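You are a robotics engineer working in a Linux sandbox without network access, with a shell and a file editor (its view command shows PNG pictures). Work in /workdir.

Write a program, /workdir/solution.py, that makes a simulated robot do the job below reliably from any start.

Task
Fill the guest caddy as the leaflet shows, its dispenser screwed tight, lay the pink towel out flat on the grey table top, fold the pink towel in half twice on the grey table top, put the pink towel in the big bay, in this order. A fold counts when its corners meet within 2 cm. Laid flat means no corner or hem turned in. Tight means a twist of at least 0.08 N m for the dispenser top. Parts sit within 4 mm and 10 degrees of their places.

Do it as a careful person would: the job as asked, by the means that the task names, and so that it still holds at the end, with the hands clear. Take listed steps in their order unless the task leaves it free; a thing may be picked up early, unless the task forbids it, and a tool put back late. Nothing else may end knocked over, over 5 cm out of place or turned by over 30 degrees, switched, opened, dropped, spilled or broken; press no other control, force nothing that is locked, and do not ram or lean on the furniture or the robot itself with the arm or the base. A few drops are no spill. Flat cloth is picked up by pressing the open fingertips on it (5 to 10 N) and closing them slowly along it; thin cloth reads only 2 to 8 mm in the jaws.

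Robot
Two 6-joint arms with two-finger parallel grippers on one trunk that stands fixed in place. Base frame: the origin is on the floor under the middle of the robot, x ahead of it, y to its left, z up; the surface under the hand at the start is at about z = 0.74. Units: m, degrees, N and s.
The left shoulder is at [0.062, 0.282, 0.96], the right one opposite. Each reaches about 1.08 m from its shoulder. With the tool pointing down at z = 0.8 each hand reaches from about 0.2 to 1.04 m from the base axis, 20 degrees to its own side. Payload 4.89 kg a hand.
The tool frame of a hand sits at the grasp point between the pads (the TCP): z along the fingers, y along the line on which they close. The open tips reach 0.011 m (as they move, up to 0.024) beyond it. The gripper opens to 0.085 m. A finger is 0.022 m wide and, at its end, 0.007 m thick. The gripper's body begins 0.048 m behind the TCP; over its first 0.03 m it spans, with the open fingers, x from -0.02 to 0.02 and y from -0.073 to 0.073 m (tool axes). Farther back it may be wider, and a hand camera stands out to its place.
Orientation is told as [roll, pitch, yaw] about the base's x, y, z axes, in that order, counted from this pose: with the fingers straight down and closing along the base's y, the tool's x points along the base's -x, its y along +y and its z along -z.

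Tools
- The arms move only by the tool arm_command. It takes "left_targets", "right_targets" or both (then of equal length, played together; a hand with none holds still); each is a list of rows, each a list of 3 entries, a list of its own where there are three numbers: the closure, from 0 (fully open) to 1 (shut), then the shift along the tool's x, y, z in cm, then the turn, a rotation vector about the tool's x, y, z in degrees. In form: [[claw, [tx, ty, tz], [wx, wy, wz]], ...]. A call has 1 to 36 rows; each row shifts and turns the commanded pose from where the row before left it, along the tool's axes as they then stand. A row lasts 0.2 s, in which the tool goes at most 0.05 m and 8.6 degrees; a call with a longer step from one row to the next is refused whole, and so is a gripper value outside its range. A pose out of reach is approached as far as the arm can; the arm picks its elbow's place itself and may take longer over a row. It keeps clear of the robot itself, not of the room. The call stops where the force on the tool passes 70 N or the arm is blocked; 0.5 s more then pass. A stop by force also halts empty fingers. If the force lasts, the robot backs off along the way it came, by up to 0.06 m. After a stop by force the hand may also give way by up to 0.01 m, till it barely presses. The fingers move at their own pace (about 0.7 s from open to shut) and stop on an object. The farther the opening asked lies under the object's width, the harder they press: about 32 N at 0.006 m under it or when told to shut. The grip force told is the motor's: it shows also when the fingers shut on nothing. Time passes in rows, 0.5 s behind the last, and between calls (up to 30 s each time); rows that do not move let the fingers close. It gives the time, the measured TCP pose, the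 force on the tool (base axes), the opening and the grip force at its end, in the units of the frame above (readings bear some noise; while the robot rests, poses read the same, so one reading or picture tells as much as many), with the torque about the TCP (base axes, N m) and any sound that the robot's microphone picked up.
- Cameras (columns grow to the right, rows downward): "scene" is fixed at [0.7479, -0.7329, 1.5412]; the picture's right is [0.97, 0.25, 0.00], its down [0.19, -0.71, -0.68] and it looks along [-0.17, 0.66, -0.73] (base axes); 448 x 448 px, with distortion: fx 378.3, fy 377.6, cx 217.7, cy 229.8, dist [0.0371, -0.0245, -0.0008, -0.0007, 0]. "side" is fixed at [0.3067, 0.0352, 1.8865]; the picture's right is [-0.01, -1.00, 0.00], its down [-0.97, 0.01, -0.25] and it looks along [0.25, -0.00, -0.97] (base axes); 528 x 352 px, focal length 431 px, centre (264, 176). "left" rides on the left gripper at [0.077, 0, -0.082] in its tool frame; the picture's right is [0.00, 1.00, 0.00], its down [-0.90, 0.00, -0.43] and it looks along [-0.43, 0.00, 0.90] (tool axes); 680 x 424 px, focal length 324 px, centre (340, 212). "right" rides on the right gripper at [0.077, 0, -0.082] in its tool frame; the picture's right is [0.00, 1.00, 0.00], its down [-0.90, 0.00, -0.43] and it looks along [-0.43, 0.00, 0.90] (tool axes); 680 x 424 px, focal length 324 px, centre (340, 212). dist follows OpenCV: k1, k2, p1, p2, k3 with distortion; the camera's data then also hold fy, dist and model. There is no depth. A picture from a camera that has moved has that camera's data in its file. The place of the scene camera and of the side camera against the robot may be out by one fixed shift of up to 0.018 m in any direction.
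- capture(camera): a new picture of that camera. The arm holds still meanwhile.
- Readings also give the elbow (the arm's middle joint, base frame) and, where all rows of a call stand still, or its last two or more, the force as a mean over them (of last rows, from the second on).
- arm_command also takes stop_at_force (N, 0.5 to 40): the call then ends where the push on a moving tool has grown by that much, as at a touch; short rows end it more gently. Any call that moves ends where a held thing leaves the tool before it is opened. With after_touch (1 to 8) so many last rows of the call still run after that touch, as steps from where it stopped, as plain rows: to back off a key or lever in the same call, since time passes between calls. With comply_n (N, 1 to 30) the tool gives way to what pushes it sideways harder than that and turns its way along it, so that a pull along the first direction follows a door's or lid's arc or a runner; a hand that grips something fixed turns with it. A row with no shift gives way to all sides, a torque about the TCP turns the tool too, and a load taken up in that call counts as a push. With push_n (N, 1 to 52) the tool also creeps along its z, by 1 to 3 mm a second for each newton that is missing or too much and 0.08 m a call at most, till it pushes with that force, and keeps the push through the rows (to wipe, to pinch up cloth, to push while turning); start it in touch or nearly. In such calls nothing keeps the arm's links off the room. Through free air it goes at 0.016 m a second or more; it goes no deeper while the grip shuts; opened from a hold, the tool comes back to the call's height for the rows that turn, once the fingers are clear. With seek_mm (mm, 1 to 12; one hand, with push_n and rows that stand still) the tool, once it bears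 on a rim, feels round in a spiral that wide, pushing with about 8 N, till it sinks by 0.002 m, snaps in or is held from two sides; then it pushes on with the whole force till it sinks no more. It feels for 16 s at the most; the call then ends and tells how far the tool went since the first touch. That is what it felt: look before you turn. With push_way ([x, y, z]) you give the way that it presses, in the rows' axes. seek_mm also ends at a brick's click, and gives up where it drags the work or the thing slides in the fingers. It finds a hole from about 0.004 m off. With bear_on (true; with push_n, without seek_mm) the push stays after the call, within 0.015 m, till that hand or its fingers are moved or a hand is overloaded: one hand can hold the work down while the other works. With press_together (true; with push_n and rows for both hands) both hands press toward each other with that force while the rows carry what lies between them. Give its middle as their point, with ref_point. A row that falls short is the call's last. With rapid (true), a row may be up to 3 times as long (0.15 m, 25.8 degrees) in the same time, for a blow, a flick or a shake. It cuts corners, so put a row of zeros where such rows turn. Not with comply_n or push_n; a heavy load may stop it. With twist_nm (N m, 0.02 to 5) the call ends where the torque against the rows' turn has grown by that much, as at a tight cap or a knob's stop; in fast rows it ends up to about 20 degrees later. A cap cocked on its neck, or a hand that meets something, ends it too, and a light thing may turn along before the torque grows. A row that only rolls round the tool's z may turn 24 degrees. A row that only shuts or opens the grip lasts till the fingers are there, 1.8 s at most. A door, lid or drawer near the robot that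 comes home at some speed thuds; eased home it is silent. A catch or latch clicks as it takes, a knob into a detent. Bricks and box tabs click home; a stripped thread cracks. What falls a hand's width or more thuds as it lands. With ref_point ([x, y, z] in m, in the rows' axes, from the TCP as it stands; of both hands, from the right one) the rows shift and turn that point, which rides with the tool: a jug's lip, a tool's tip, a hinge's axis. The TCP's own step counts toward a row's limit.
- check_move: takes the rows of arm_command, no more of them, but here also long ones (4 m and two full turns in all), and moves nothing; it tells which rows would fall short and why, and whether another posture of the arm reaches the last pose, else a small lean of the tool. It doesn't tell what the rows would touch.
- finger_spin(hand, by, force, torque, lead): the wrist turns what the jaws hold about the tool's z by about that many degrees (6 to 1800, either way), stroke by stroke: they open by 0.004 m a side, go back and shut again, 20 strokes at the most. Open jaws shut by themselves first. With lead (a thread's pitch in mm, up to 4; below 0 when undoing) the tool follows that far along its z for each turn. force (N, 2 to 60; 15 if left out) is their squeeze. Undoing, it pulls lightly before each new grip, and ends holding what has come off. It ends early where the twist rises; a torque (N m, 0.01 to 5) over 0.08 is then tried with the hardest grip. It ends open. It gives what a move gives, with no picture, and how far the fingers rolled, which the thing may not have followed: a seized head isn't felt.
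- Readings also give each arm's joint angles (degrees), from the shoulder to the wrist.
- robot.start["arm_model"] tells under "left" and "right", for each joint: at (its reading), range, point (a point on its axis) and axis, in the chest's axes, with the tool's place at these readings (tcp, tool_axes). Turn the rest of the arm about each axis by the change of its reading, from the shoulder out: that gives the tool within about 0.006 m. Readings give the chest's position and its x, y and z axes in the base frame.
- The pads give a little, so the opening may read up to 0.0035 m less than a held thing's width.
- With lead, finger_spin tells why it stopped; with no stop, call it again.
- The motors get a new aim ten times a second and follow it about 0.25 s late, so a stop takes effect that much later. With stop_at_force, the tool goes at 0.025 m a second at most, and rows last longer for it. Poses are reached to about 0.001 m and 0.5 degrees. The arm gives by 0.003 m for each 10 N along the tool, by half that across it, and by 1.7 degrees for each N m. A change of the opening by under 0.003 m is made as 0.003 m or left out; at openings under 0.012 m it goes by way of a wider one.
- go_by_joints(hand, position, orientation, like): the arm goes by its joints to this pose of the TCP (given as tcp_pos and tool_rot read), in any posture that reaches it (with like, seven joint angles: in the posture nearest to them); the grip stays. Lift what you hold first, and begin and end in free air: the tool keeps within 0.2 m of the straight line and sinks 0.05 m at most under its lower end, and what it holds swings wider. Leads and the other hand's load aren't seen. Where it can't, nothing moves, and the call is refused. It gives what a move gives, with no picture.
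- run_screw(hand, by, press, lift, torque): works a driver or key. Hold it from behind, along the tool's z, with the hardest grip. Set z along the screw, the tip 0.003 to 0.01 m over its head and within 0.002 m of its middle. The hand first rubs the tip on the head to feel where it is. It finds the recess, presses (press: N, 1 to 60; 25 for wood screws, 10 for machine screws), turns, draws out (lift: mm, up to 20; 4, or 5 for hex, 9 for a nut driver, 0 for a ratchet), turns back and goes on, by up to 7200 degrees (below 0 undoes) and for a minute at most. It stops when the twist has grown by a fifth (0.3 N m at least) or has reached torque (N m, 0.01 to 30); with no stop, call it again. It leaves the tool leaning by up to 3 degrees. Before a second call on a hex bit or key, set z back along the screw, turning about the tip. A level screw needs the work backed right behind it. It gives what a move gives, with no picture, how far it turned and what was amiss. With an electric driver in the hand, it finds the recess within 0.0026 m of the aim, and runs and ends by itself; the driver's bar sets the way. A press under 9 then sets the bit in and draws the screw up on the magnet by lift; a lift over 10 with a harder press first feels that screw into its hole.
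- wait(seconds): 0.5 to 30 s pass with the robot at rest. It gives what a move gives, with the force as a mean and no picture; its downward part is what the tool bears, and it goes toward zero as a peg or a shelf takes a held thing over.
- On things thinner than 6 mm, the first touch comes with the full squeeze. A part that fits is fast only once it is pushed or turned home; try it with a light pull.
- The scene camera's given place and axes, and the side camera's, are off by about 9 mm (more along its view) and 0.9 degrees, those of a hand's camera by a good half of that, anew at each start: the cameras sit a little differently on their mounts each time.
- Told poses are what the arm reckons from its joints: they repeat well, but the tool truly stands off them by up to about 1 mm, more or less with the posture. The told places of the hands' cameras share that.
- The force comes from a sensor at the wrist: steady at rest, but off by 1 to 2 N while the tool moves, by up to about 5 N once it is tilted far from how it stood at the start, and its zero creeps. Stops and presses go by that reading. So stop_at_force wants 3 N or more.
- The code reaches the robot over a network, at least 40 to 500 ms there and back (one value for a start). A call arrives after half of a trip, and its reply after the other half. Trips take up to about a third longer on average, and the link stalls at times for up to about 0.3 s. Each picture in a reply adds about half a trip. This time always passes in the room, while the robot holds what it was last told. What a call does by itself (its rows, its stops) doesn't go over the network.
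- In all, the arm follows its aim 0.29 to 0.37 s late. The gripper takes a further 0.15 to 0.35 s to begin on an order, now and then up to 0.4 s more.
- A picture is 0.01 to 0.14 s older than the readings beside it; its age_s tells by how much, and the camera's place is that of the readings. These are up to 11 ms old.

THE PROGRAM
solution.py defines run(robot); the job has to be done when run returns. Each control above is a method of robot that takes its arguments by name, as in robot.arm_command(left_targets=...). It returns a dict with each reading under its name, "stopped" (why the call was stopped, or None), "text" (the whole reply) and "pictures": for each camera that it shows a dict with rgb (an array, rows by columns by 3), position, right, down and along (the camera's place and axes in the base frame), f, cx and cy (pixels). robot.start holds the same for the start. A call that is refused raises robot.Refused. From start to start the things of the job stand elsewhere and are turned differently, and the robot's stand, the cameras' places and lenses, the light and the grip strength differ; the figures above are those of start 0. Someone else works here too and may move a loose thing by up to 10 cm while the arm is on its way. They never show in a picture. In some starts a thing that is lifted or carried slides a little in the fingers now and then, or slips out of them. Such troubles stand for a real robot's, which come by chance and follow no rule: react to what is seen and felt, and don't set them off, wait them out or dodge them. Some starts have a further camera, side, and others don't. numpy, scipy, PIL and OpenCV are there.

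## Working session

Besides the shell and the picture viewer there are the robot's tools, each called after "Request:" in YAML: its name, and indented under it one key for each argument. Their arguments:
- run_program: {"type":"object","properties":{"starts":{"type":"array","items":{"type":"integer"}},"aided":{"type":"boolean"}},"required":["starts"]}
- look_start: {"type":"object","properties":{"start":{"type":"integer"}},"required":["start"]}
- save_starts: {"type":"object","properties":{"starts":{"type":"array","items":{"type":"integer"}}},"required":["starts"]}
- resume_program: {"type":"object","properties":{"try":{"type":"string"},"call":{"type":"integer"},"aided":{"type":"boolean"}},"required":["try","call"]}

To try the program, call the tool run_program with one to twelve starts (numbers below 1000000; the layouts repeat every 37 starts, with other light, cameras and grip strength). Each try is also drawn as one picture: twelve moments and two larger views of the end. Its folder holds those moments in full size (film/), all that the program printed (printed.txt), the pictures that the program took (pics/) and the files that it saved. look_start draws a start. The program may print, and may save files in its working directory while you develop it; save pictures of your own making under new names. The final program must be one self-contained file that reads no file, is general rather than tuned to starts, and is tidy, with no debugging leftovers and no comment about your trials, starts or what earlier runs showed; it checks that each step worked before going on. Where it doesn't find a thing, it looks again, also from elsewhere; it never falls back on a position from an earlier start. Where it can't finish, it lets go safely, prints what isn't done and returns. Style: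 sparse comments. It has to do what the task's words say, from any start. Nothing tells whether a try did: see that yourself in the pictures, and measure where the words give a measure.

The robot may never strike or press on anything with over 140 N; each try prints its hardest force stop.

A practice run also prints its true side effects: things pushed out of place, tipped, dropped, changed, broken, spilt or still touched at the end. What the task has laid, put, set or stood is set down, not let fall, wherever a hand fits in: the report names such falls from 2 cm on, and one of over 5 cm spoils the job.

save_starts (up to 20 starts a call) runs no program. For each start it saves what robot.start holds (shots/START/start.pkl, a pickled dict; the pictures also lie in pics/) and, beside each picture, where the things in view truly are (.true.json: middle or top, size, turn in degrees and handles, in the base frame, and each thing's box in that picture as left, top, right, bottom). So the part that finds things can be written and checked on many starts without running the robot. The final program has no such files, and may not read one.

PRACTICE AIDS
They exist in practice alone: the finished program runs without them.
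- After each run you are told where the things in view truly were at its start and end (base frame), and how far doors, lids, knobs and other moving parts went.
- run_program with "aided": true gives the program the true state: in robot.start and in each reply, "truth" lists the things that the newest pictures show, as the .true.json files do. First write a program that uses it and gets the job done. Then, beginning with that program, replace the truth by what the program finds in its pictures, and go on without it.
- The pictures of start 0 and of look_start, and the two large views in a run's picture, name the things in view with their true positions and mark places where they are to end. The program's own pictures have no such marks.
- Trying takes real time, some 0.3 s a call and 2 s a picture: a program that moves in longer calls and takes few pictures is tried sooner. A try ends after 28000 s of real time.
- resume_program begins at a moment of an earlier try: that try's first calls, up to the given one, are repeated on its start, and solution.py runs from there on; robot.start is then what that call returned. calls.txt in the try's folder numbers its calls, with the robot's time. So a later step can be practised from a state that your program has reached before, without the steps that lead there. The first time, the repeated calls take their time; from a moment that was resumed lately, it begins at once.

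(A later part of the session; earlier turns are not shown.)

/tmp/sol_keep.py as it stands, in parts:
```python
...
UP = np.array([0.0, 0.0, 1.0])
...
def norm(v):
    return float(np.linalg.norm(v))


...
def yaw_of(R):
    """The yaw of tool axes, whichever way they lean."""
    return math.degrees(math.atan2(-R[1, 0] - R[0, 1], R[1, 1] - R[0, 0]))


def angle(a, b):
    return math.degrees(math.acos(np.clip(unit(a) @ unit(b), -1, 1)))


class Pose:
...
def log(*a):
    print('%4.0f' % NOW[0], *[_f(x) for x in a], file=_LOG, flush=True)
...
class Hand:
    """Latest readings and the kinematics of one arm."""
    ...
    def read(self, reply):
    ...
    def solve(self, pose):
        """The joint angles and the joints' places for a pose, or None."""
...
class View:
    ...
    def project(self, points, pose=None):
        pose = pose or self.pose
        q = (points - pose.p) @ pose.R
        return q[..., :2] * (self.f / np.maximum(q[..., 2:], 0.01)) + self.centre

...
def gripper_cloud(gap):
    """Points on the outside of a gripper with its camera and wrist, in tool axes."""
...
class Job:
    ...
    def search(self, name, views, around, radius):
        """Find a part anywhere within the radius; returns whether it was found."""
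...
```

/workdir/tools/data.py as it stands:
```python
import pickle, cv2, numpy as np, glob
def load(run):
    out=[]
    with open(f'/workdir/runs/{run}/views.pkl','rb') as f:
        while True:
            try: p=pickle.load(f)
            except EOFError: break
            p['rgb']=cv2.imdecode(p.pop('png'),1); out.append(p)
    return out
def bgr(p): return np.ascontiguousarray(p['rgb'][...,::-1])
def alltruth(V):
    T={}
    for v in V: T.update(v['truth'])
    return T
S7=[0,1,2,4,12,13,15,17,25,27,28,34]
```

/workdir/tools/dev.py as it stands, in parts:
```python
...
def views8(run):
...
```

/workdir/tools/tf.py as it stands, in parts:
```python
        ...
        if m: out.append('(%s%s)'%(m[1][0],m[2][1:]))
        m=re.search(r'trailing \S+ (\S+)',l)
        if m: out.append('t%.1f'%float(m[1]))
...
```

View /workdir/v/a.png

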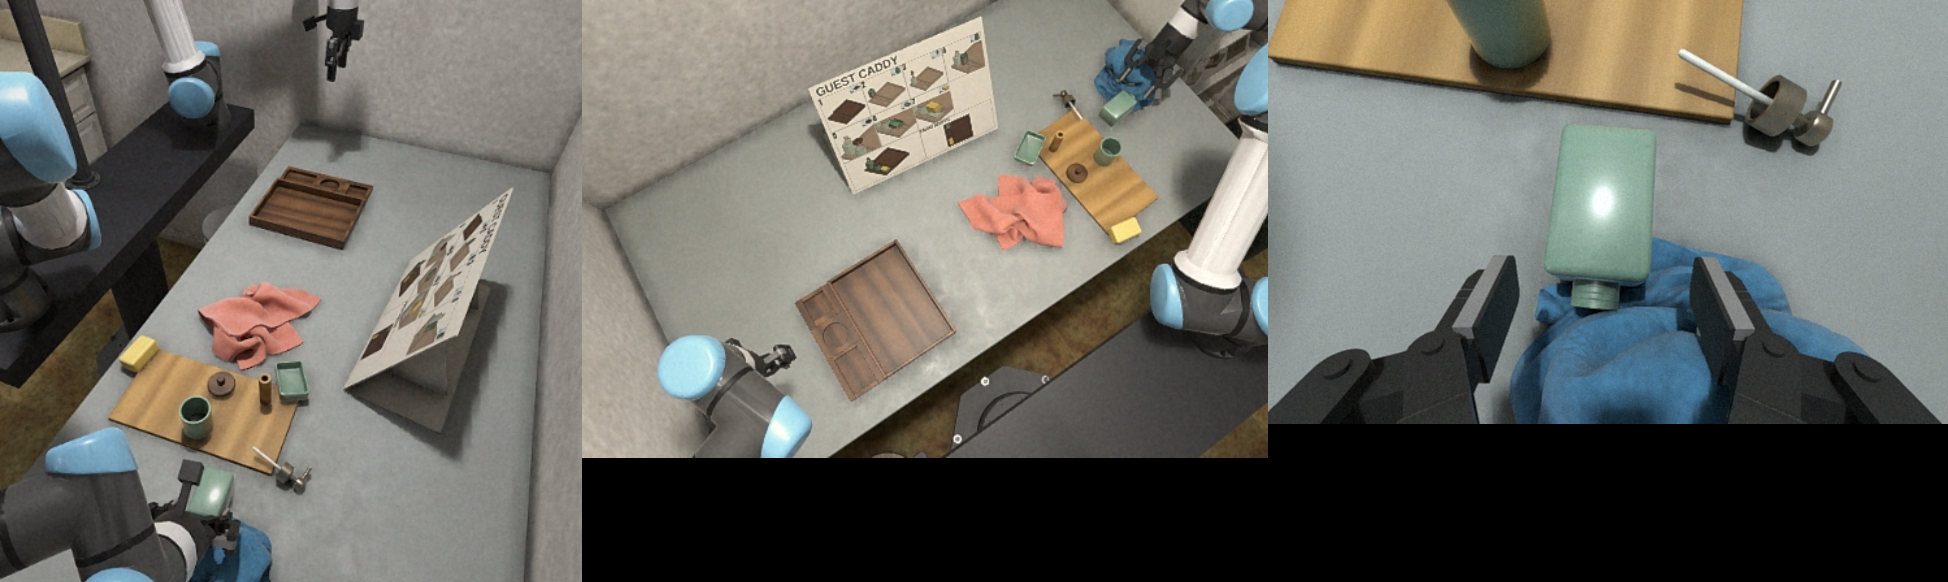

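```bash
cd /workdir; cat > tools/t4.py <<'E'
from dev import *
import pickle
def segd(P,a,b):
    t=np.clip((P-a)@(b-a)/((b-a)@(b-a)),0,1); return np.linalg.norm(P-a-t[:,None]*(b-a),axis=1)
for run,side in (('028_start17','right'),('028_start9','left'),('028_start12','left'),('028_start0','left'),('028_start14','left')):
    st=pickle.load(open(f'runs/{run}/start.pkl','rb')); h=Hand(side,st)
    L=open(f'runs/{run}/log.txt').read().split('\n')
    for p in load(run):
        if p['cam']!=side: continue
        P=Pose(p['tool'][0],p['tool'][1])
        if angle(P.R[:,2],-UP)<35 or P.p[2]>0.86 or p['time']>350: continue
        nxt=[l for l in L if ' down ' in l and p['time']<=int(l[:4])<=p['time']+8][:1]
        P=P+0.06*P.R[:,2]
        q,pts=h.solve(P)
        cl=P(gripper_cloud(0.05))
        print(run[9:],int(p['time']),P.p.round(3),round(yaw_of(P.R)),q.round(0),'fore %.3f'%segd(cl,pts[2],pts[3]).min(),'w1z %.3f'%pts[3,2],nxt and nxt[0][5:38])
print(h.limits)
E
cd tools; python t4.py
```

```text
17 41 [ 0.742 -0.42   0.781] -4 [-10.  66.  39.  61.  93.  -5.] fore 0.102 w1z 1.024 down r off [36.3 -3.8 44. ] yaw -
17 53 [ 0.743 -0.419  0.784] -4 [-10.  66.  40.  62.  94.  -5.] fore 0.102 w1z 1.028 down r off [38.2 -2.9 48.4] yaw -
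17 73 [ 0.743 -0.419  0.778] -5 [-10.  62.  48.  72.  93.  -4.] fore 0.102 w1z 1.030 down r off [ 0.5 -0.2  0.7] yaw -
17 85 [0.533 0.155 0.805] 0 [ 52.  51.  95. 183. 127.  39.] fore 0.093 w1z 0.899 []
9 110 [0.365 0.188 0.773] 90 [-16.  21. 153. 155.  45.  67.] fore 0.118 w1z 0.967 down l off [-1.8 38.5 34. ] yaw 8
9 125 [0.364 0.188 0.773] 90 [-16.  22. 155. 160.  44.  66.] fore 0.119 w1z 0.964 down l off [-3.1 39.1 34.3] yaw 8
9 145 [0.366 0.188 0.772] 91 [-15.  20. 150. 148.  46.  67.] fore 0.118 w1z 0.972 down l off [-0.7  0.1 -0.5] yaw 9
12 119 [0.365 0.236 0.773] 90 [-24.  17. 152. 141.  49.  55.] fore 0.116 w1z 0.981 down l off [-4.7 37.8 28.9] yaw 8
12 136 [0.365 0.237 0.773] 89 [-25.  17. 154. 145.  48.  54.] fore 0.117 w1z 0.979 down l off [0.3 0.2 0.1] yaw 92 F
12 179 [0.366 0.238 0.773] 89 [-23.  17. 149. 136.  50.  54.] fore 0.116 w1z 0.984 down l off [13.8 33.7 29.8] yaw 9
12 193 [0.365 0.237 0.773] 87 [-27.  18. 156. 149.  47.  51.] fore 0.118 w1z 0.976 down l off [-0.1  0.3 -0.2] yaw 8
12 237 [0.365 0.238 0.773] 88 [-26.  17. 155. 146.  48.  52.] fore 0.117 w1z 0.978 down l off [-0.   1.  -0.3] yaw 9
12 275 [0.364 0.239 0.773] 87 [-25.  17. 152. 140.  49.  51.] fore 0.117 w1z 0.982 down l off [-0.  -0.1 -0.5] yaw 8
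12 319 [0.362 0.238 0.773] 83 [-27.  18. 157. 150.  47.  45.] fore 0.119 w1z 0.975 down l off [-5.1 33.2 28.8] yaw 8
12 335 [0.363 0.239 0.772] 84 [-25.  17. 152. 140.  50.  49.] fore 0.117 w1z 0.983 []
12 338 [0.363 0.238 0.775] 85 [-21.  17. 146. 129.  53.  53.] fore 0.114 w1z 0.991 down l off [1.3 3.1 2.8] yaw 89 F
12 341 [0.361 0.239 0.773] 82 [-28.  18. 157. 150.  47.  44.] fore 0.119 w1z 0.975 down l off [1.3 3.1 2.8] yaw 89 F
0 110 [0.467 0.188 0.773] 90 [-12.  28. 142. 162.  43.  75.] fore 0.121 w1z 0.948 []
0 112 [0.467 0.188 0.772] 90 [-12.  29. 142. 165.  42.  75.] fore 0.121 w1z 0.944 down l off [ 0.4 -0.2  0.4] yaw 9
0 114 [0.466 0.188 0.773] 91 [-12.  28. 141. 161.  43.  75.] fore 0.121 w1z 0.950 down l off [ 0.4 -0.2  0.4] yaw 9
14 128 [0.367 0.187 0.773] 91 [-14.  20. 148. 143.  47.  67.] fore 0.118 w1z 0.975 down l off [-0.   0.4  0.2] yaw 9
[[-170.  170.]
 [ -95.  112.]
 [   2.  164.]
 [ -66.  273.]
 [-170.  170.]
 [-175.  175.]]
```

```bash
cd /workdir; cat > solution.py <<'E'
def run(robot):
    print(robot.start['text'][:1500])
E
grep -n -E " 4[0-5]\.[0-9] s" runs/028_start17/calls.txt
```

```text
23:23 41.0 s arm_command
24:24 41.2 s capture
25:25 42.6 s arm_command
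26:26 44.6 s arm_command
```

Request:
resume_program:
  try: "028_start17"
  call: 25

```text
start 17: the program ran to its end; ended at 43 s after 0 calls; force stops 0; side effects: none; picture: runs/030_start17/film.png
truly, at the start (base frame, m): square dispenser bottle middle [0.724, -0.418, 0.765], turned -95.0 degrees; round guest jar middle [0.5, -0.495, 0.779], turned 90.0 degrees; wooden jar lid middle [0.505, -0.405, 0.763], turned 90.0 degrees; oblong soap holder middle [0.47, -0.654, 0.751], turned 77.0 degrees; yellow guest soap middle [0.37, -0.403, 0.764], turned -51.0 degrees; dispenser top middle [0.696, -0.515, 0.754], turned -3.0 degrees; pink towel middle [0.528, -0.225, 0.759], its own corners [[0.567, -0.34, 0.745], [0.612, -0.237, 0.751], [0.643, -0.104, 0.743], [0.534, -0.307, 0.8]], 30% lying open; grey table top top [0.695, -0.1, 0.74], turned -90.0 degrees; big bay top [0.495, 0.136, 0.746], turned -90.0 degrees; guest caddy middle [0.495, 0.18, 0.755], turned -90.0 degrees; guest set board middle [0.495, -0.45, 0.782], turned -90.0 degrees; blue t-shirt middle [0.683, -0.706, 0.772], its own corners (two of the hem, then the upper outer ends) [[0.604, -0.71, 0.741], [0.676, -0.702, 0.741], [0.732, -0.804, 0.741], [0.628, -0.629, 0.741]], the middle of its top edge [0.767, -0.729, 0.745], 21% lying open
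truly, at the end (base frame, m): square dispenser bottle middle [0.724, -0.418, 0.765], turned -95.0 degrees; round guest jar middle [0.5, -0.495, 0.779], turned 90.0 degrees; wooden jar lid middle [0.505, -0.405, 0.763], turned 90.0 degrees; oblong soap holder middle [0.47, -0.654, 0.751], turned 77.0 degrees; yellow guest soap middle [0.37, -0.403, 0.764], turned -51.0 degrees; dispenser top middle [0.696, -0.515, 0.754], turned -3.0 degrees; pink towel middle [0.528, -0.225, 0.759], its own corners [[0.567, -0.34, 0.745], [0.612, -0.237, 0.751], [0.643, -0.104, 0.743], [0.534, -0.307, 0.8]], 30% lying open; grey table top top [0.695, -0.1, 0.74], turned -90.0 degrees; big bay top [0.495, 0.169, 0.746], turned -90.0 degrees; guest set board middle [0.495, -0.45, 0.782], turned -90.0 degrees; blue t-shirt middle [0.683, -0.706, 0.772], its own corners (two of the hem, then the upper outer ends) [[0.604, -0.71, 0.741], [0.676, -0.702, 0.741], [0.732, -0.804, 0.741], [0.628, -0.629, 0.741]], the middle of its top edge [0.767, -0.729, 0.745], 21% lying open; guest caddy middle [0.495, 0.213, 0.755], turned -90.0 degrees; caddy leaflet middle [0.882, -0.068, 0.873], turned -95.0 degrees
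time_s: 42.6
left_tcp_pos: [0.4668, 0.4334, 1.0199]
left_tool_rot: [-0.1, -0.3, 0.0]
left_ft_force: [0.1, 0.6, 0.3]
left_torque: [-0.11, 0.03, 0.0]
left_finger_gap: 0.0853
left_finger_force: 0.0
left_joint angles: [-21.3, -12.6, 0.0, 119.4, 107.1, 89.8, -21.3]
left_elbow: [-0.0241, 0.38, 1.3748]
right_tcp_pos: [0.7818, -0.4239, 0.8201]
right_tool_rot: [1.3, 44.8, -3.4]
right_ft_force: [-0.7, -0.8, -0.8]
right_torque: [-0.03, 0.08, -0.07]
right_finger_gap: 0.0664
right_finger_force: 0.0
right_joint angles: [-9.9, 82.0, 0.0, 1.7, 39.0, 93.3, -4.6]
right_elbow: [0.4759, -0.4851, 1.0191]
right hand out of reach, approached as far as the arm can: row 2 (row 2: joint 3 at its end (1 is at the shoulder); short by 0.005 m and 1.0 degrees)
right joints allow a turn about the tool's z of: [180.0, -170.0]
chest position: [-0.0001, 0.0001, 0.96]
chest axes: [[1.0, 0.0, 0.0], [0.0, 1.0, 0.0], [0.0, 0.0, 1.0]]
```

```bash
cd /workdir; cp /tmp/sol_keep.py solution.py; python - <<'E'
import re,glob
for s in (0,3,5,9,12,14,15,16,17,21,27,33):
    L=open(f'runs/028_start{s}/log.txt').read().split('\n'); out=[]; lows=[]; ih=''
    for l in L:
        if 'in hand' in l: lows=[]; ih=l.split('err')[-1]
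        m=re.search(r'lower l off \[\s*(\S+)\s+(\S+)\s+(\S+?)\s*\]',l)
        if m: lows.append(m.group(3))
        m=re.search(r"seated\? (\w+) (\S+) (\S+) (\S+) .*'centre': (\[[^]]*\]).*'tilt': (\d+)",l)
        if m and m.group(1)!='pump': out.append('   %s high %s | vis %s t%.0f | z %s tilt %s | inhand %s'%(m.group(1),','.join(lows),[round(float(x),1) for x in m.group(2)[1:-1].split(',')],float(m.group(3)),m.group(5).split(',')[-1][:-1],m.group(6),ih))
    print(s); print('\n'.join(out))
E
```

```text
0
   bottle high 0.1 | vis [1.2, 2.7, 0.1] t0 | z  0.791 tilt 0 | inhand  [0.3 1.2 0.1] tilt 0/0
   jar high 0.8 | vis [0.4, 0.9, 1.4] t1 | z  0.776 tilt 0 | inhand  [0.1 0.1 0.8] tilt 0/0
   lid high 0.6 | vis [-0.5, 0.6, 0.3] t0 | z  0.813 tilt 0 | inhand  [ 0.3  0.9 -0.3] tilt 0/0
   holder high -0.3 | vis [-0.3, -0.0, 0.2] t0 | z  0.757 tilt 0 | inhand  [ 0.3  0.8 -0.6] tilt 0/0
   soap high 0.5 | vis [1.5, -0.3, 1.1] t1 | z  0.765 tilt 0 | inhand  [0.4 0.3 1. ] tilt 1/0
3
   bottle high 10.4,11.5,10.2,3.5 | vis [0.7, 2.4, 3.5] t1 | z  0.791 tilt 0 | inhand  [-0.4  0.3  3.6] tilt 0/1
   jar high 8.7,0.8 | vis [0.8, 1.8, 1.7] t1 | z  0.776 tilt 0 | inhand  [ 0.9 -0.7  0.7] tilt 0/0
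   lid high 1.1 | vis [-0.3, 0.7, 1.4] t0 | z  0.813 tilt 0 | inhand  [ 0.8  0.3 -0.3] tilt 2/0
   holder high 0.2 | vis [0.7, 7.2, 3.7] t6 | z  0.763 tilt 12 | inhand  [  0.7  -0.7 -12.3] tilt 0/30
   holder high 0.4 | vis [-0.2, 0.1, 0.5] t0 | z  0.757 tilt 0 | inhand  [ 0.9  0.6 -0.2] tilt 1/1
5
   bottle high -0.9 | vis [-0.2, 0.4, -1.1] t0 | z  0.791 tilt 0 | inhand  [-0.1 -0.6 -0.4] tilt 0/0
   jar high 0.2 | vis [0.1, 0.7, 0.8] t1 | z  0.776 tilt 0 | inhand  [0.2 0.1 0.8] tilt 0/0
   lid high 0.8 | vis [0.2, -0.1, 0.3] t0 | z  0.813 tilt 0 | inhand  [-0.6 -0.4  0.7] tilt 1/1
   holder high -0.7 | vis [-0.8, 0.6, -0.2] t0 | z  0.757 tilt 0 | inhand  [ 0.8  0.3 -1.6] tilt 0/0
   soap high -0.2 | vis [0.2, -0.2, 0.0] t0 | z  0.765 tilt 0 | inhand  [-0.5 -0.5  0.3] tilt 0/0
9
   bottle high 0.4 | vis [0.6, -0.1, 0.2] t0 | z  0.791 tilt 0 | inhand  [ 0.5  0.3 -0. ] tilt 0/0
   jar high 0.3 | vis [-0.1, -0.4, 0.7] t1 | z  0.776 tilt 0 | inhand  [-0.2 -0.3  0.6] tilt 1/0
   lid high 0.3 | vis [0.5, 0.2, -0.0] t0 | z  0.813 tilt 0 | inhand  [ 0.8 -0.2  0.1] tilt 2/0
   holder high -0.3 | vis [0.8, 0.0, 0.4] t0 | z  0.757 tilt 0 | inhand  [-0.2 -0.3  0. ] tilt 0/0
   soap high -0.4 | vis [3.0, 0.0, -0.0] t0 | z  0.765 tilt 0 | inhand  [-0.4  0.4  0.5] tilt 0/0
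12
   bottle high 0.1 | vis [0.6, 2.2, 0.0] t0 | z  0.791 tilt 0 | inhand  [ 0.1 -0.3  0.5] tilt 0/0
   jar high 0. | vis [0.5, 2.0, 0.9] t1 | z  0.776 tilt 0 | inhand  [ 2.2 -0.5  0. ] tilt 0/0
   lid high 4.9,5.4,5.1,5.1,4.4,4.5,5.4,4.7,5.,4.7,0.6 | vis [-2.1, 0.2, 0.6] t1 | z  0.813 tilt 0 | inhand  [-1.1 -0.4  1.2] tilt 12/0
   holder high 0.2 | vis [-0.8, 0.3, 0.7] t0 | z  0.757 tilt 0 | inhand  [ 1.   0.7 -0.1] tilt 0/0
14
   bottle high 0.6 | vis [0.8, 2.2, 0.7] t0 | z  0.791 tilt 0 | inhand  [ 1.  -0.6  0.9] tilt 0/0
   jar high 7.3,-0.6 | vis [-0.7, 0.6, 0.7] t2 | z  0.776 tilt 0 | inhand  [ 2.  -0.7 -0.1] tilt 1/0
   lid high 4.9,6.1,4.9,4.5,4.4,4.8,5.4,5.5,4.8,4.2,3.9 | vis [-1.6, -0.4, 3.8] t1 | z  0.817 tilt 16 | inhand  [-1.2  0.1  0.4] tilt 12/1
   holder high 0.3 | vis [-0.2, 0.1, 0.8] t0 | z  0.757 tilt 0 | inhand  [ 1.4 -0.1 -0.4] tilt 1/0
   soap high 1.4 | vis [1.9, 0.3, 2.1] t0 | z  0.765 tilt 0 | inhand  [ 0.2 -0.5  0.3] tilt 2/0
15
   bottle high -0.6 | vis [0.3, 2.2, -0.6] t0 | z  0.791 tilt 0 | inhand  [-1.  -0.2 -0.2] tilt 0/0
   jar high 0.5 | vis [-0.2, 1.3, 1.3] t1 | z  0.776 tilt 0 | inhand  [-0.6 -0.4  0.3] tilt 1/0
   lid high 0.6 | vis [-0.5, 0.7, 0.5] t1 | z  0.813 tilt 0 | inhand  [-1.2  0.2  0.5] tilt 2/0
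   holder high -0.4 | vis [-0.8, 0.6, 0.8] t0 | z  0.757 tilt 0 | inhand  [ 0.2 -0.1 -0.1] tilt 0/0
   soap high 0.5 | vis [1.4, -0.3, 1.1] t0 | z  0.765 tilt 0 | inhand  [-1.3 -0.3  0.9] tilt 1/0
16
   bottle high 0.5 | vis [1.2, 0.7, 0.4] t0 | z  0.791 tilt 0 | inhand  [ 1.  -0.7  0.6] tilt 0/0
   jar high 9.1,1. | vis [-0.5, -0.6, 1.9] t1 | z  0.776 tilt 0 | inhand  [ 1.  -0.3  1. ] tilt 0/0
   lid high 0.7 | vis [0.3, -0.1, 0.8] t0 | z  0.813 tilt 0 | inhand  [0.5 0.1 0.1] tilt 2/0
   holder high 0.1 | vis [-0.7, -1.2, 0.2] t0 | z  0.757 tilt 0 | inhand  [ 1.6 -0.6 -0.4] tilt 1/0
   soap high 1.4 | vis [2.3, 2.2, 1.7] t0 | z  0.765 tilt 0 | inhand  [ 0.8 -0.7  0.1] tilt 2/0
17
   bottle high 0.1 | vis [0.4, -0.7, 0.1] t0 | z  0.791 tilt 0 | inhand  [1.2 0.  0.2] tilt 0/0
   jar high 0.5 | vis [0.2, -1.0, 1.0] t1 | z  0.776 tilt 0 | inhand  [ 1.9 -0.1  0.7] tilt 1/0
   lid high 0.5 | vis [0.8, -0.1, 0.2] t0 | z  0.813 tilt 0 | inhand  [ 1.  -0.  -0.2] tilt 1/0
   holder high -0.1 | vis [-1.4, -0.4, 0.3] t0 | z  0.757 tilt 0 | inhand  [ 2.3 -0.8 -0.5] tilt 0/0
   soap high 0.5 | vis [1.9, -0.3, 1.4] t0 | z  0.765 tilt 0 | inhand  [ 0.6  0.1 -0.1] tilt 2/0
21
   bottle high 0.3 | vis [-1.0, 0.9, -0.2] t1 | z  0.791 tilt 0 | inhand  [-0.1 -0.   0.1] tilt 0/0
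   jar high 0.5 | vis [-0.0, 0.0, 1.3] t1 | z  0.776 tilt 0 | inhand  [0.9 0.1 0.3] tilt 1/0
   lid high 0.4 | vis [0.2, -0.3, 0.0] t0 | z  0.813 tilt 0 | inhand  [ 0.4 -0.4 -0.5] tilt 1/0
   holder high -0.4 | vis [-0.5, 0.0, 0.3] t0 | z  0.757 tilt 0 | inhand  [ 0.  -0.5  0.1] tilt 0/0
   soap high 1.1 | vis [1.6, -0.5, 1.5] t0 | z  0.765 tilt 0 | inhand  [-0.8  0.4  0.8] tilt 1/0
27
   jar high 0.2 | vis [0.3, 0.4, 1.1] t1 | z  0.776 tilt 0 | inhand  [1.3 0.5 0.9] tilt 0/0
   lid high 0.7 | vis [-0.3, 0.6, 0.3] t1 | z  0.813 tilt 0 | inhand  [0.7 0.3 0.4] tilt 0/0
   holder high -0.3 | vis [0.1, 0.7, 0.8] t0 | z  0.757 tilt 0 | inhand  [ 0.7 -0.5 -0.6] tilt 0/0
   soap high 0.7 | vis [0.9, 0.1, 1.2] t0 | z  0.765 tilt 0 | inhand  [0.1 0.1 1. ] tilt 1/0
33
   bottle high 0.2 | vis [1.3, 1.4, 0.4] t0 | z  0.791 tilt 0 | inhand  [ 0.3 -0.3  0.2] tilt 0/0
   jar high 0.7 | vis [-1.5, 0.2, 1.6] t1 | z  0.776 tilt 0 | inhand  [ 1.3 -0.1  0.6] tilt 1/0
   lid high 0.4 | vis [-0.4, 0.0, 0.3] t1 | z  0.813 tilt 0 | inhand  [ 0.2 -0.3 -0.3] tilt 2/0
   holder high -0.6 | vis [-1.0, -0.1, 0.3] t0 | z  0.757 tilt 0 | inhand  [ 1.7  0.2 -0.5] tilt 0/0
   soap high 1. | vis [1.4, 0.1, 1.4] t0 | z  0.765 tilt 0 | inhand  [0.3 0.2 1.1] tilt 2/0
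```

```bash
cd /workdir; cat tools/tq3.py; python tools/tq3.py 028 0 5 9 14 15 16 17 21 33 2>&1 | cut -c1-210
```

```text
import sys; sys.path.insert(0,'/workdir/tools')
from tq import *
for s in sys.argv[2:]:
    L=open(f'/workdir/runs/{sys.argv[1]}_start{s}/log.txt').read()
    S=[a for a in stages(sys.argv[1],s) if 'after' in a]
    print(s.ljust(4),re.findall(r'/(t\d+/r\d+) \S+/(t\d+/r\d+)',L)[:3],'recess',re.findall(r'recess (\S+)',L),'thin',L.count('not in the jaws'))
    if not S: continue
    fl,nl,nr,fr=order(S[0]['before']); L1,L2,L3,L4=nl,nr,fr,fl
    a=S[0]; H,P,A=a['peek'][0],a['peek'][-1],a['after']
    print('     f1 hang %3d %3d laid %3d %3d rel (%d,%d) (%d,%d) bottom moved %d %d'%(H[fr,2]-H[fl,2],H[nr,2]-H[nl,2],(P[fl]-P[fr])[1],(P[nl]-P[nr])[1],*(A[fl]-A[fr])[:2],*(A[nl]-A[nr])[:2],(A-P)[fr,1],(A-P)[nr,1]))
    for a in S[1:]:
        H,A=a['peek'][0],a['after']
        if A[L2,1]>S[0]['after'][L2,1]+60: A=A[:,[1,0,2]]*(-1,1,1)
        D=np.linalg.norm((A[:,None]-A[None])[...,:2],axis=2)
        print('       gaps',str(a['carry'][0:2]).ljust(13),'hang',' '.join('%3d'%(H[L2,2]-H[i,2]) for i in (L1,L3,L4)),' res',' '.join('(%3d,%3d)'%tuple((A[i]-A[L2])[:2]) for i in (L1,L3,L4)),'sum %3d'%(A[L2,0]+A[L3,0]-A[L1,0]-A[L4,0]),'adj %2d max %d'%(max(D[L1,L2],D[L2,L3],D[L3,L4],D[L4,L1]),D.max()))
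0    [('t0/r60', 't0/r60'), ('t0/r45', 't0/r45'), ('t22/r0', 't22/r0')] recess ['0.022', '0.029', '0.022'] thin 0
     f1 hang  -5  -5 laid   9   4 rel (-7,8) (-8,4) bottom moved -8 -5
       gaps [8.9, 8.9]    hang  -1  -3 -26  res (-12,  7) (  7,  0) (-13,  8) sum  32 adj 21 max 21
       gaps [12.7, 10.1]  hang -11   2 -21  res (-19, 10) (  8, -7) ( -8,  0) sum  35 adj 21 max 31
       gaps [11.3, 12.7]  hang  -2   0 -23  res (-10,  6) (  5, -6) (-12,  6) sum  27 adj 20 max 20
       gaps [13.9, 12.5]  hang   9   0 -22  res ( 18, -8) (  9, -5) ( -2,  3) sum  -7 adj 22 max 22
5    [('t0/r60', 't0/r60'), ('t0/r60', 't0/r60'), ('t22/r0', 't22/r0')] recess ['0.019'] thin 0
     f1 hang  -3 -14 laid   8   0 rel (-6,7) (-5,0) bottom moved -3 -6
       gaps [9.6, 8.8]    hang   1  -1 -38  res ( -9,  0) (  6, -7) (-23, 10) sum  38 adj 33 max 33
       gaps [10.4, 12.5]  hang  26  -1 -36  res ( 18,-19) (  3, -5) (-25, 10) sum  10 adj 51 max 51
9    [] recess [] thin 0
14   [('t0/r60', 't0/r60'), ('t0/r60', 't0/r60')] recess ['0.023', '0.009'] thin 0
     f1 hang  -5   0 laid   4   9 rel (3,4) (1,9) bottom moved -9 -7
       gaps [8.4, 8.4]    hang  -4  -1 -23  res (-15,  9) (  6, -4) ( -8,  6) sum  29 adj 17 max 24
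       gaps [9.9, 12.7]   hang   7  -1 -18  res (  0, -2) (  3, -3) (-11,  7) sum  14 adj 17 max 17
       gaps [16.8, 14.0]  hang   4  -2 -19  res ( -4,  4) ( 11, -6) (  6, -1) sum   9 adj 12 max 18
15   [('t0/r78', 't0/r66'), ('t0/r45', 't0/r45'), ('t22/r0', 't22/r0')] recess ['0.035', '0.057', '0.002'] thin 0
     f1 hang  -7  -4 laid   5   4 rel (-5,6) (-7,4) bottom moved -6 -3
       gaps [7.5, 8.1]    hang  -8   0 -21  res (-17, 11) (  6, -5) (-12,  8) sum  35 adj 22 max 28
       gaps [9.3, 11.1]   hang   7   2 -22  res ( -2,  2) (  8, -5) ( -8,  5) sum  18 adj 18 max 18
       gaps [12.3, 11.1]  hang  35   8 -12  res ( 27,-11) ( 17, -5) (  1,  1) sum -11 adj 29 max 29
       gaps [13.2, 12.9]  hang  39   7 -16  res ( 31,-12) ( 18, -5) (  7,  1) sum -20 adj 33 max 33
16   [('t0/r78', 't0/r66'), ('t0/r45', 't0/r45'), ('t0/r45', 't0/r45')] recess [] thin 1
     f1 hang -15  -5 laid   0   6 rel (5,0) (4,6) bottom moved -4 -8
       gaps [9.5, 9.1]    hang -21 -37 -64  res (-36, 15) (-33, 14) (-52, 23) sum  55 adj 39 max 56
17   [('t0/r78', 't0/r66'), ('t0/r60', 't0/r60')] recess ['0.006'] thin 0
     f1 hang -18 -22 laid -12 -13 rel (-3,-12) (-4,-13) bottom moved -6 -3
       gaps [9.2, 7.1]    hang  -1  -1 -25  res (-14, -9) (  5,  1) (-15,  1) sum  34 adj 20 max 21
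       gaps [16.4, 11.1]  hang   8 -11 -39  res (  7,-12) ( 14, -3) ( -5, -3) sum  12 adj 19 max 19
21   [('t0/r78', 't0/r66'), ('t0/r45', 't0/r45')] recess ['0.020', '0.012'] thin 0
     f1 hang -14  -6 laid   0   5 rel (0,0) (-3,2) bottom moved -7 -13
       gaps [10.3, 9.2]   hang  -2  -2 -23  res (-12,  4) (  4, -1) (-13,  5) sum  29 adj 18 max 18
       gaps [17.3, 14.7]  hang   3  -9 -29  res ( -5, -1) (  4,  6) ( -9, 13) sum  18 adj 14 max 15
       gaps [17.3, 13.1]  hang   3   2 -16  res ( -3,  5) ( 12,  2) ( 12,  5) sum   3 adj 15 max 15
33   [('t0/r78', 't0/r66'), ('t0/r60', 't0/r60')] recess [] thin 0
     f1 hang  -6 -20 laid   7 -11 rel (-9,5) (-10,-9) bottom moved -6 -8
       gaps [7.7, 8.4]    hang  -3  -4 -37  res (-14,  2) (  7, -8) (-20,  7) sum  41 adj 30 max 30
```

```bash
cd /workdir; for s in 0 5 9 12 14 15 16 17 21 27 33; do echo "== $s"; awk '/ zone /{f=1} f' runs/028_start$s/log.txt | grep -E "zone|  O |FAILED|trailing|diagonal|edge length|right flap|stowed|recess" | sed -E 's/  O \S+ \S+ (\S+) area (\S+) (whole|cut) (FLAT)?.*/O \1 \2 \3 \4/; s/trailing \S+ /tr /; s/zone.*/zone/' | awk '{printf "%s | ", $0} END{print ""}' | sed -E 's/  +/ /g' | cut -c1-1500; done
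```

```text
== 0
 368 zone | 373 O [0.187,0.258] 0.309 whole | 395 O [0.178,0.339] 0.432 cut | 395 tr 0.671 0.405 | 408 diagonal 0.478 1.000 | 424 O [0.189,0.485] 0.488 cut | 437 edge length 0.347 [0, 90] | 452 O [0.285,0.421] 1.025 whole FLAT | 492 O [0.287,0.216] 0.531 whole | 527 O [0.155,0.218] 0.283 whole | 531 O [0.172,0.318] 0.244 cut | 531 recess 0.022 | 567 O [0.154,0.224] 0.281 whole | 572 O [0.174,0.31] 0.256 cut | 572 recess 0.029 | 608 O [0.148,0.22] 0.272 whole | 612 O [0.167,0.308] 0.354 cut | 612 recess 0.022 | 653 O [0.232,0.145] 0.258 whole | 653 stowed 0.947 0.258 | 
== 5
 375 zone | 380 O [0.19,0.271] 0.310 whole | 402 O [0.168,0.335] 0.397 cut | 402 tr 0.601 0.407 | 415 diagonal 0.477 1.000 | 431 O [0.198,0.48] 0.523 cut | 444 edge length 0.352 [0, -90] | 458 O [0.281,0.419] 1.001 whole | 472 edge length 0.316 [0, 0] | 486 O [0.285,0.42] 1.038 whole FLAT | 527 O [0.285,0.217] 0.534 whole | 571 O [0.156,0.22] 0.287 whole | 575 O [0.171,0.302] 0.374 cut | 575 recess 0.019 | 611 O [0.156,0.222] 0.276 whole | 614 O [0.157,0.223] 0.279 whole | 635 FAILED the towel is not to be seen | 650 O [0.202,0.232] 0.333 whole | 673 O [0.172,0.259] 0.311 cut | 673 tr 0.487 0.352 | 685 diagonal 0.393 -1.000 | 692 edge length 0.393 [0, 0] | 706 O [0.281,0.427] 0.754 whole | 
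== 9
 398 zone | 403 O [0.195,0.26] 0.300 whole | 424 O [0.191,0.339] 0.454 cut | 424 tr 0.716 0.397 | 437 diagonal 0.474 1.000 | 453 O [0.205,0.462] 0.486 cut | 465 edge length 0.343 [0, -90] | 479 O [0.248,0.426] 0.887 whole | 492 edge length 0.331 [0, 0] | 505 O [0.254,0.425] 0.891 whole | 519 edge length 0.336 [0, 0] | 533 O [0.251,0.422] 0.880 whole | 547 edge length 0.318 [0, 0] | 559 O [0.251,0.427] 0.905 whole | 573 edge length 0.336 [0, 0] | 587 O [0.278,0.422] 0.921 whole | 600 edge length 0.316 [0, 0] | 613 O [0.266,0.432] 0.944 whole | 626 edge length 0.315 [0, 0] | 639 O [0.255,0.432] 0.912 whole | 653 edge length 0.352 [0, 0] | 667 O [0.255,0.425] 0.910 whole | 681 edge length 0.317 [0, 0] | 694 O [0.27,0.437] 0.957 whole | 
== 12
 597 zone | 603 O [0.191,0.28] 0.322 whole | 625 O [0.194,0.326] 0.363 cut | 625 tr 0.422 0.384 | 639 diagonal 0.459 -1.000 | 657 O [0.201,0.489] 0.536 cut | 670 edge length 0.300 [0, -90] | 685 O [0.295,0.415] 0.885 whole | 
== 14
 452 zone | 458 O [0.192,0.263] 0.313 cut | 482 O [0.181,0.302] 0.354 cut | 482 tr 0.701 0.382 | 497 diagonal 0.414 1.000 | 514 O [0.276,0.477] 0.753 cut | 528 edge length 0.439 [0, -90] | 546 O [0.276,0.422] 0.769 whole | 561 edge length 0.354 [0, -90] | 576 O [0.285,0.421] 1.032 whole FLAT | 623 O [0.283,0.219] 0.535 whole | 664 O [0.158,0.218] 0.288 whole | 669 O [0.174,0.315] 0.395 cut | 669 recess 0.023 | 712 O [0.147,0.219] 0.279 whole | 716 O [0.168,0.316] 0.395 cut | 716 recess 0.009 | 762 O [0.222,0.138] 0.258 whole | 762 stowed 1.000 0.258 | 
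== 15
 404 zone | 409 O [0.169,0.263] 0.297 whole | 431 O [0.165,0.316] 0.369 cut | 431 tr 2.622 0.379 | 448 O [0.179,0.335] 0.426 cut | 448 tr 0.642 0.397 | 461 diagonal 0.460 1.000 | 478 O [0.226,0.498] 0.580 cut | 490 edge length 0.349 [0, -90] | 505 O [0.284,0.423] 1.019 whole FLAT | 546 O [0.285,0.217] 0.526 whole | 579 O [0.157,0.219] 0.288 whole | 583 O [0.3,3.4] 2.050 cut | 583 recess 0.035 | 619 O [0.148,0.217] 0.274 whole | 623 O [0.297,0.827] 0.511 cut | 623 recess 0.057 | 660 O [0.144,0.216] 0.268 whole | 664 O [0.17,0.306] 0.371 cut | 664 recess 0.002 | 706 O [0.223,0.146] 0.257 whole | 706 stowed 1.000 0.257 | 
== 16
 399 zone | 405 O [0.188,0.256] 0.313 whole | 428 O [0.157,0.321] 0.350 cut | 428 tr 0.773 0.386 | 443 diagonal 0.471 1.000 | 461 O [0.196,0.494] 0.503 cut | 474 edge length 0.345 [0, -90] | 489 O [0.282,0.419] 0.983 whole | 505 edge length 0.327 [0, 0] | 520 O [0.283,0.415] 0.941 whole | 535 edge length 0.303 [0, 0] | 549 O [0.287,0.42] 1.010 whole | 565 edge length 0.316 [0, 0] | 580 O [0.287,0.42] 1.031 whole FLAT | 626 O [0.284,0.218] 0.534 whole | 646 FAILED a layer is not in the jaws | 656 O [0.253,0.212] 0.460 cut | 659 O [0.282,0.211] 0.503 whole | 662 O [0.28,0.212] 0.506 whole | 696 O [0.17,0.221] 0.293 whole | 
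== 17
 501 zone | 506 O [0.19,0.269] 0.303 whole | 528 O [0.167,0.32] 0.341 cut | 528 tr 0.565 0.382 | 541 diagonal 0.456 -1.000 | 559 O [0.219,0.481] 0.532 cut | 573 edge length 0.303 [0, -90] | 588 O [0.266,0.417] 0.803 whole | 602 edge length 0.353 [0, 0] | 617 O [0.282,0.426] 0.991 whole | 631 edge length 0.317 [0, 0] | 645 O [0.288,0.419] 1.016 whole FLAT | 685 O [0.285,0.215] 0.528 whole | 724 O [0.157,0.216] 0.282 whole | 728 O [0.171,0.27] 0.354 cut | 728 recess 0.006 | 771 O [0.218,0.142] 0.253 whole | 771 stowed 1.000 0.253 | 
== 21
 426 zone | 432 O [0.203,0.256] 0.347 whole | 457 O [0.175,0.348] 0.437 cut | 457 tr 0.597 0.408 | 472 diagonal 0.479 1.000 | 490 O [0.191,0.461] 0.494 cut | 504 edge length 0.349 [0, -90] | 520 O [0.284,0.421] 1.020 whole FLAT | 568 O [0.285,0.214] 0.525 whole | 607 O [0.154,0.218] 0.282 whole | 612 O [0.168,0.292] 0.347 cut | 612 recess 0.020 | 652 O [0.146,0.22] 0.274 whole | 657 O [0.167,0.297] 0.359 cut | 657 recess 0.012 | 702 O [0.218,0.137] 0.254 whole | 702 stowed 1.000 0.254 | 
== 27
 463 zone | 469 O [0.208,0.297] 0.371 whole | 491 O [0.151,0.304] 0.309 cut | 491 tr 1.083 0.381 | 503 diagonal 0.460 -1.000 | 521 O [0.198,0.496] 0.519 cut | 534 edge length 0.305 [0, -90] | 548 O [0.295,0.415] 0.888 whole | 563 edge length 0.319 [0, 0] | 576 O [0.288,0.422] 1.006 whole FLAT | 624 O [0.307,0.224] 0.553 whole | 626 O [0.31,0.225] 0.560 whole | 647 O [0.179,0.307] 0.343 cut | 647 tr 2.780 0.378 | 663 O [0.219,0.32] 0.405 cut | 663 tr 1.276 0.400 | 679 O [0.171,0.342] 0.380 cut | 679 tr 2.969 0.406 | 692 diagonal 0.463 -1.000 | 708 O [0.218,0.464] 0.547 cut | 708 right flap | 710 O [0.232,0.359] 0.441 cut | 726 O [0.167,0.382] 0.331 cut | 739 edge length 0.342 [-90, 0] | 754 O [0.282,0.404] 0.892 whole | 
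== 33
 389 zone | 394 O [0.208,0.282] 0.351 whole | 416 O [0.178,0.308] 0.322 cut | 416 tr 0.641 0.385 | 429 diagonal 0.455 -1.000 | 446 O [0.21,0.495] 0.567 cut | 459 edge length 0.299 [0, -90] | 473 O [0.297,0.414] 0.920 whole | 487 edge length 0.316 [0, 0] | 501 O [0.288,0.419] 1.022 whole FLAT | 543 O [0.288,0.213] 0.528 whole | 580 O [0.161,0.219] 0.287 whole | 583 O [0.164,0.219] 0.292 whole | 604 FAILED the towel is not to be seen | 620 O [0.172,0.211] 0.289 whole | 632 FAILED the towel was lost or caught (stopped in row 4 (left hand): the held thing left the tool; the commanded pose is now the measured one) | 639 O [0.173,0.215] 0.291 whole | 656 O [0.079,0.225] 0.089 cut | 677 O [0.157,0.148] 0.120 cut | 677 FAILED what is held is no corner | 693 O [0.204,0.31] 0.430 whole | 
```

```bash
cd /workdir; cat > tools/pv.py <<'E'
import sys; sys.path.insert(0,'/workdir/tools')
from data import *; from mont import montage
# usage: pv.py out cols scale run:t0-t1[:cam] ...
ims=[]
for a in sys.argv[4:]:
    run,rng,*cam=a.split(':'); t0,t1=map(float,rng.split('-'))
    for p in load(run):
        if t0<=p['time']<=t1 and (not cam or p['cam'][0]==cam[0]):
            im=bgr(p).copy(); cv2.putText(im,'%s %d'%(run[9:],p['time']),(5,25),0,0.9,(0,255,255),2); ims.append(im)
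cols=int(sys.argv[2]); s=float(sys.argv[3])
ims=[cv2.resize(i,None,fx=s,fy=s,interpolation=cv2.INTER_AREA) for i in ims]
ims+=[ims[0]*0]*(-len(ims)%cols)
cv2.imwrite(sys.argv[1],np.vstack([np.hstack(ims[k:k+cols]) for k in range(0,len(ims),cols)]))
E
python tools/pv.py v/a.png 4 0.62 028_start9:470-700 028_start15:580-625:l; grep -E "zone" runs/028_start9/log.txt; awk '$1>=479 && $1<=533' runs/028_start9/log.txt | grep -E "  T|pinch|carry" | cut -c1-170
```

```text
 398 zone 0.215 0.551 -0.395 0.074 [0.371,-0.161,0.74] 0.031
 479   T [[0.508,-0.349,0.743],[0.321,-0.357,0.743],[0.282,0.049,0.743],[0.487,0.054,0.743]] 0.860 0.756 sides [0.187,0.408,0.205,0.404]
 489 pinch 44 c3 l off [  3.2 -21.   -4.6] yaw 6 F [0.2,1.9,6.9] gap 3.8 
 489 pinch 44 c0 r off [-1.9 19.6 -4.2] yaw 8 F [0.4,-2.6,7.4] gap 5.9 
 492 carry l off [-0.2 -1.  -2.4] yaw 0 F [-0.2,-0.4,-0.4] gap 3.8 
 492 carry r off [-1.4  0.5 -2.8] yaw 0 F [0.3,-0.3,-0.3] gap 5.6 
 492   Tp [[0.298,-0.329,1.028],[0.269,-0.351,0.784],[0.271,0.059,0.803],[0.286,0.01,1.005]] 0.190 1.038 sides [0.247,0.41,0.208,0.34]
 500 carry l off [-0.6  0.5  0.4] yaw 0 F [-0.5,-0.5,-0.5] gap 3.8 
 500 carry r off [1.6 0.2 2.2] yaw 0 F [-0.1,0.1,-0.8] gap 2.8 
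 505   T [[0.496,-0.352,0.743],[0.298,-0.357,0.743],[0.282,0.05,0.743],[0.484,0.049,0.744]] 0.860 0.755 sides [0.198,0.407,0.202,0.401]
 516 pinch 44 c-1 l off [ -1.9 -21.9  -1.9] yaw -5 F [0.3,0.9,7.4] gap 7.7 
 516 pinch 44 c-1 r off [-2.3 21.4  0.9] yaw 6 F [1.3,-2.4,6.7] gap 8.8 
 519 carry l off [ 1.7 -0.2 -4.6] yaw -0 F [0.2,-0.2,-0.7] gap 5.9 
 519 carry r off [ 0.6  1.6 -3. ] yaw 0 F [0.2,-0.5,-1.6] gap 8.4 
 519   Tp [[0.55,-0.363,0.846],[0.571,-0.33,1.016],[0.563,0.015,1.009],[0.583,0.043,0.836]] 0.210 1.033 sides [0.174,0.345,0.176,0.407]
 527 carry l off [ 1.1 -0.4  1.2] yaw 0 F [1.1,-1.5,3.1] gap 6.3 
 527 carry r off [ 1.8 -0.1  1.5] yaw 0 F [2.7,1.3,5.9] gap 8.4 
 533   T [[0.485,-0.37,0.743],[0.291,-0.339,0.743],[0.28,0.035,0.743],[0.484,0.046,0.743]] 0.840 0.764 sides [0.196,0.374,0.204,0.416]
```

View /workdir/v/a.png

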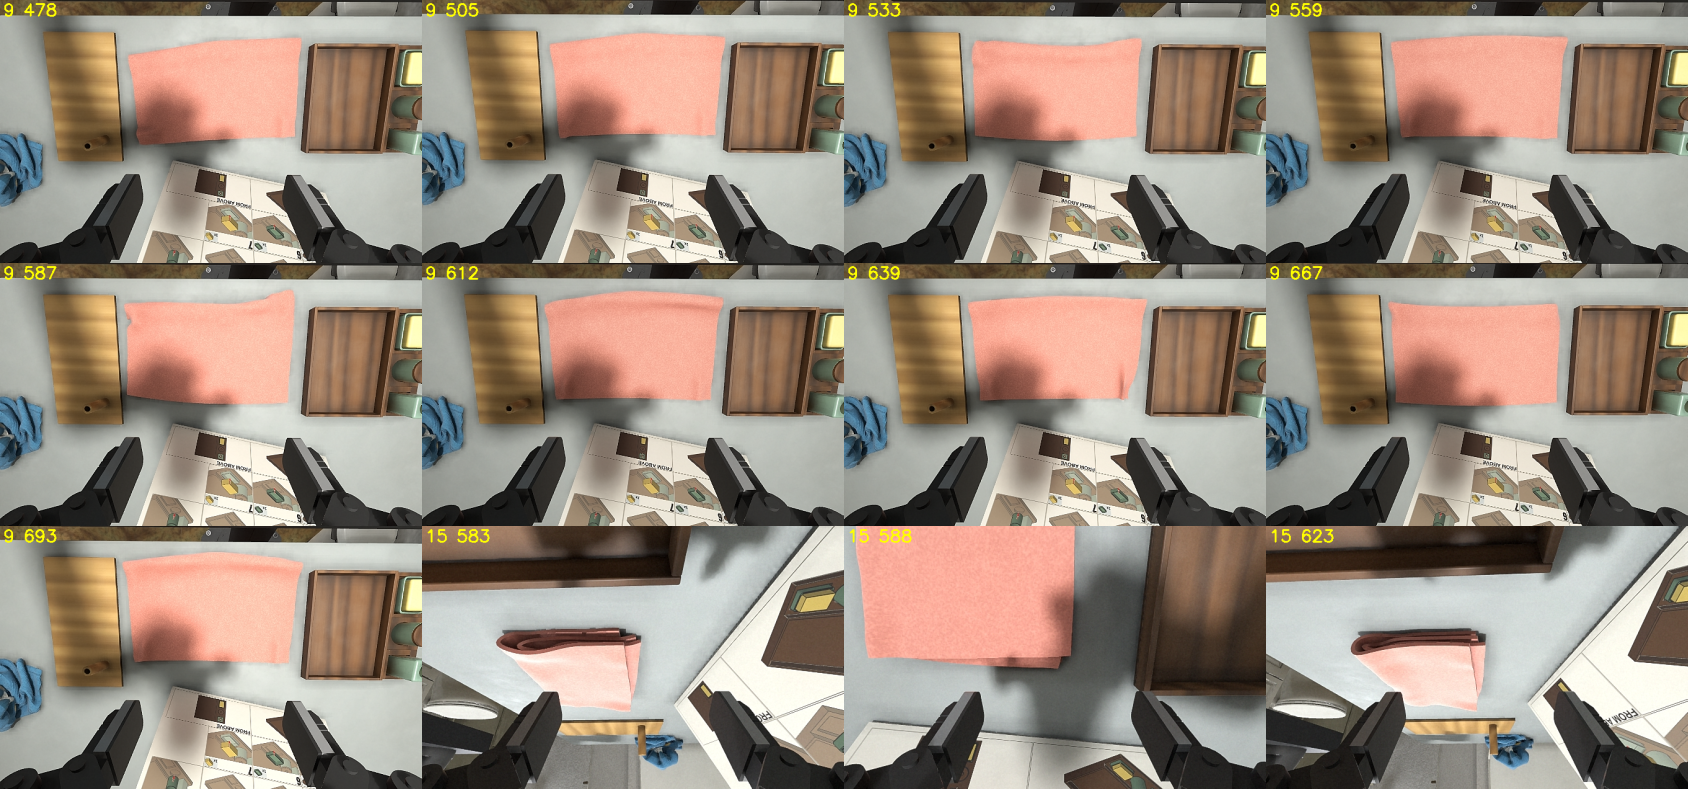

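```bash
cd /workdir; cat > tools/t5.py <<'E'
from dev import *
def crop(v,r=55,s=3,mark=True):
    c=np.array(v.raw['truth']['pink towel']['own_corners']); m=c.mean(0)
    im=bgr(v.raw).copy(); u=v.project(m); im=cv2.getRectSubPix(im,(2*r,2*r),(float(u[0]),float(u[1]))); im=cv2.resize(im,None,fx=s,fy=s,interpolation=cv2.INTER_CUBIC)
    if mark:
      for k,p in enumerate(c[np.argsort(c[:,2])]):
        q=(v.project(p)-u+r)*s; cv2.circle(im,(int(q[0]),int(q[1])),2,[(255,0,0),(0,255,0),(0,255,255),(255,255,255)][k],-1)
    return im
if __name__=='__main__':
    rows=[]
    for s in (0,14,15,17,21):
        Vs=views8(f'028_start{s}'); L=open(f'runs/028_start{s}/log.txt').read().split('\n')
        tags=[]
        for k,l in enumerate(L):
            if ' recess ' in l and 'collar' not in l: 
                tags.append([int(x.split()[2]) for x in L[k-4:k+3] if ' pic ' in x][-2:])
        last=[v.tag for v in Vs][-4:]
        by={v.tag:v for v in Vs}
        rows.append(np.hstack([crop(by[t]) for t in tags[-1]+last]))
    cv2.imwrite('v/a.png',np.vstack(rows))
E
cd tools; python t5.py
```

```text
(no output)
```

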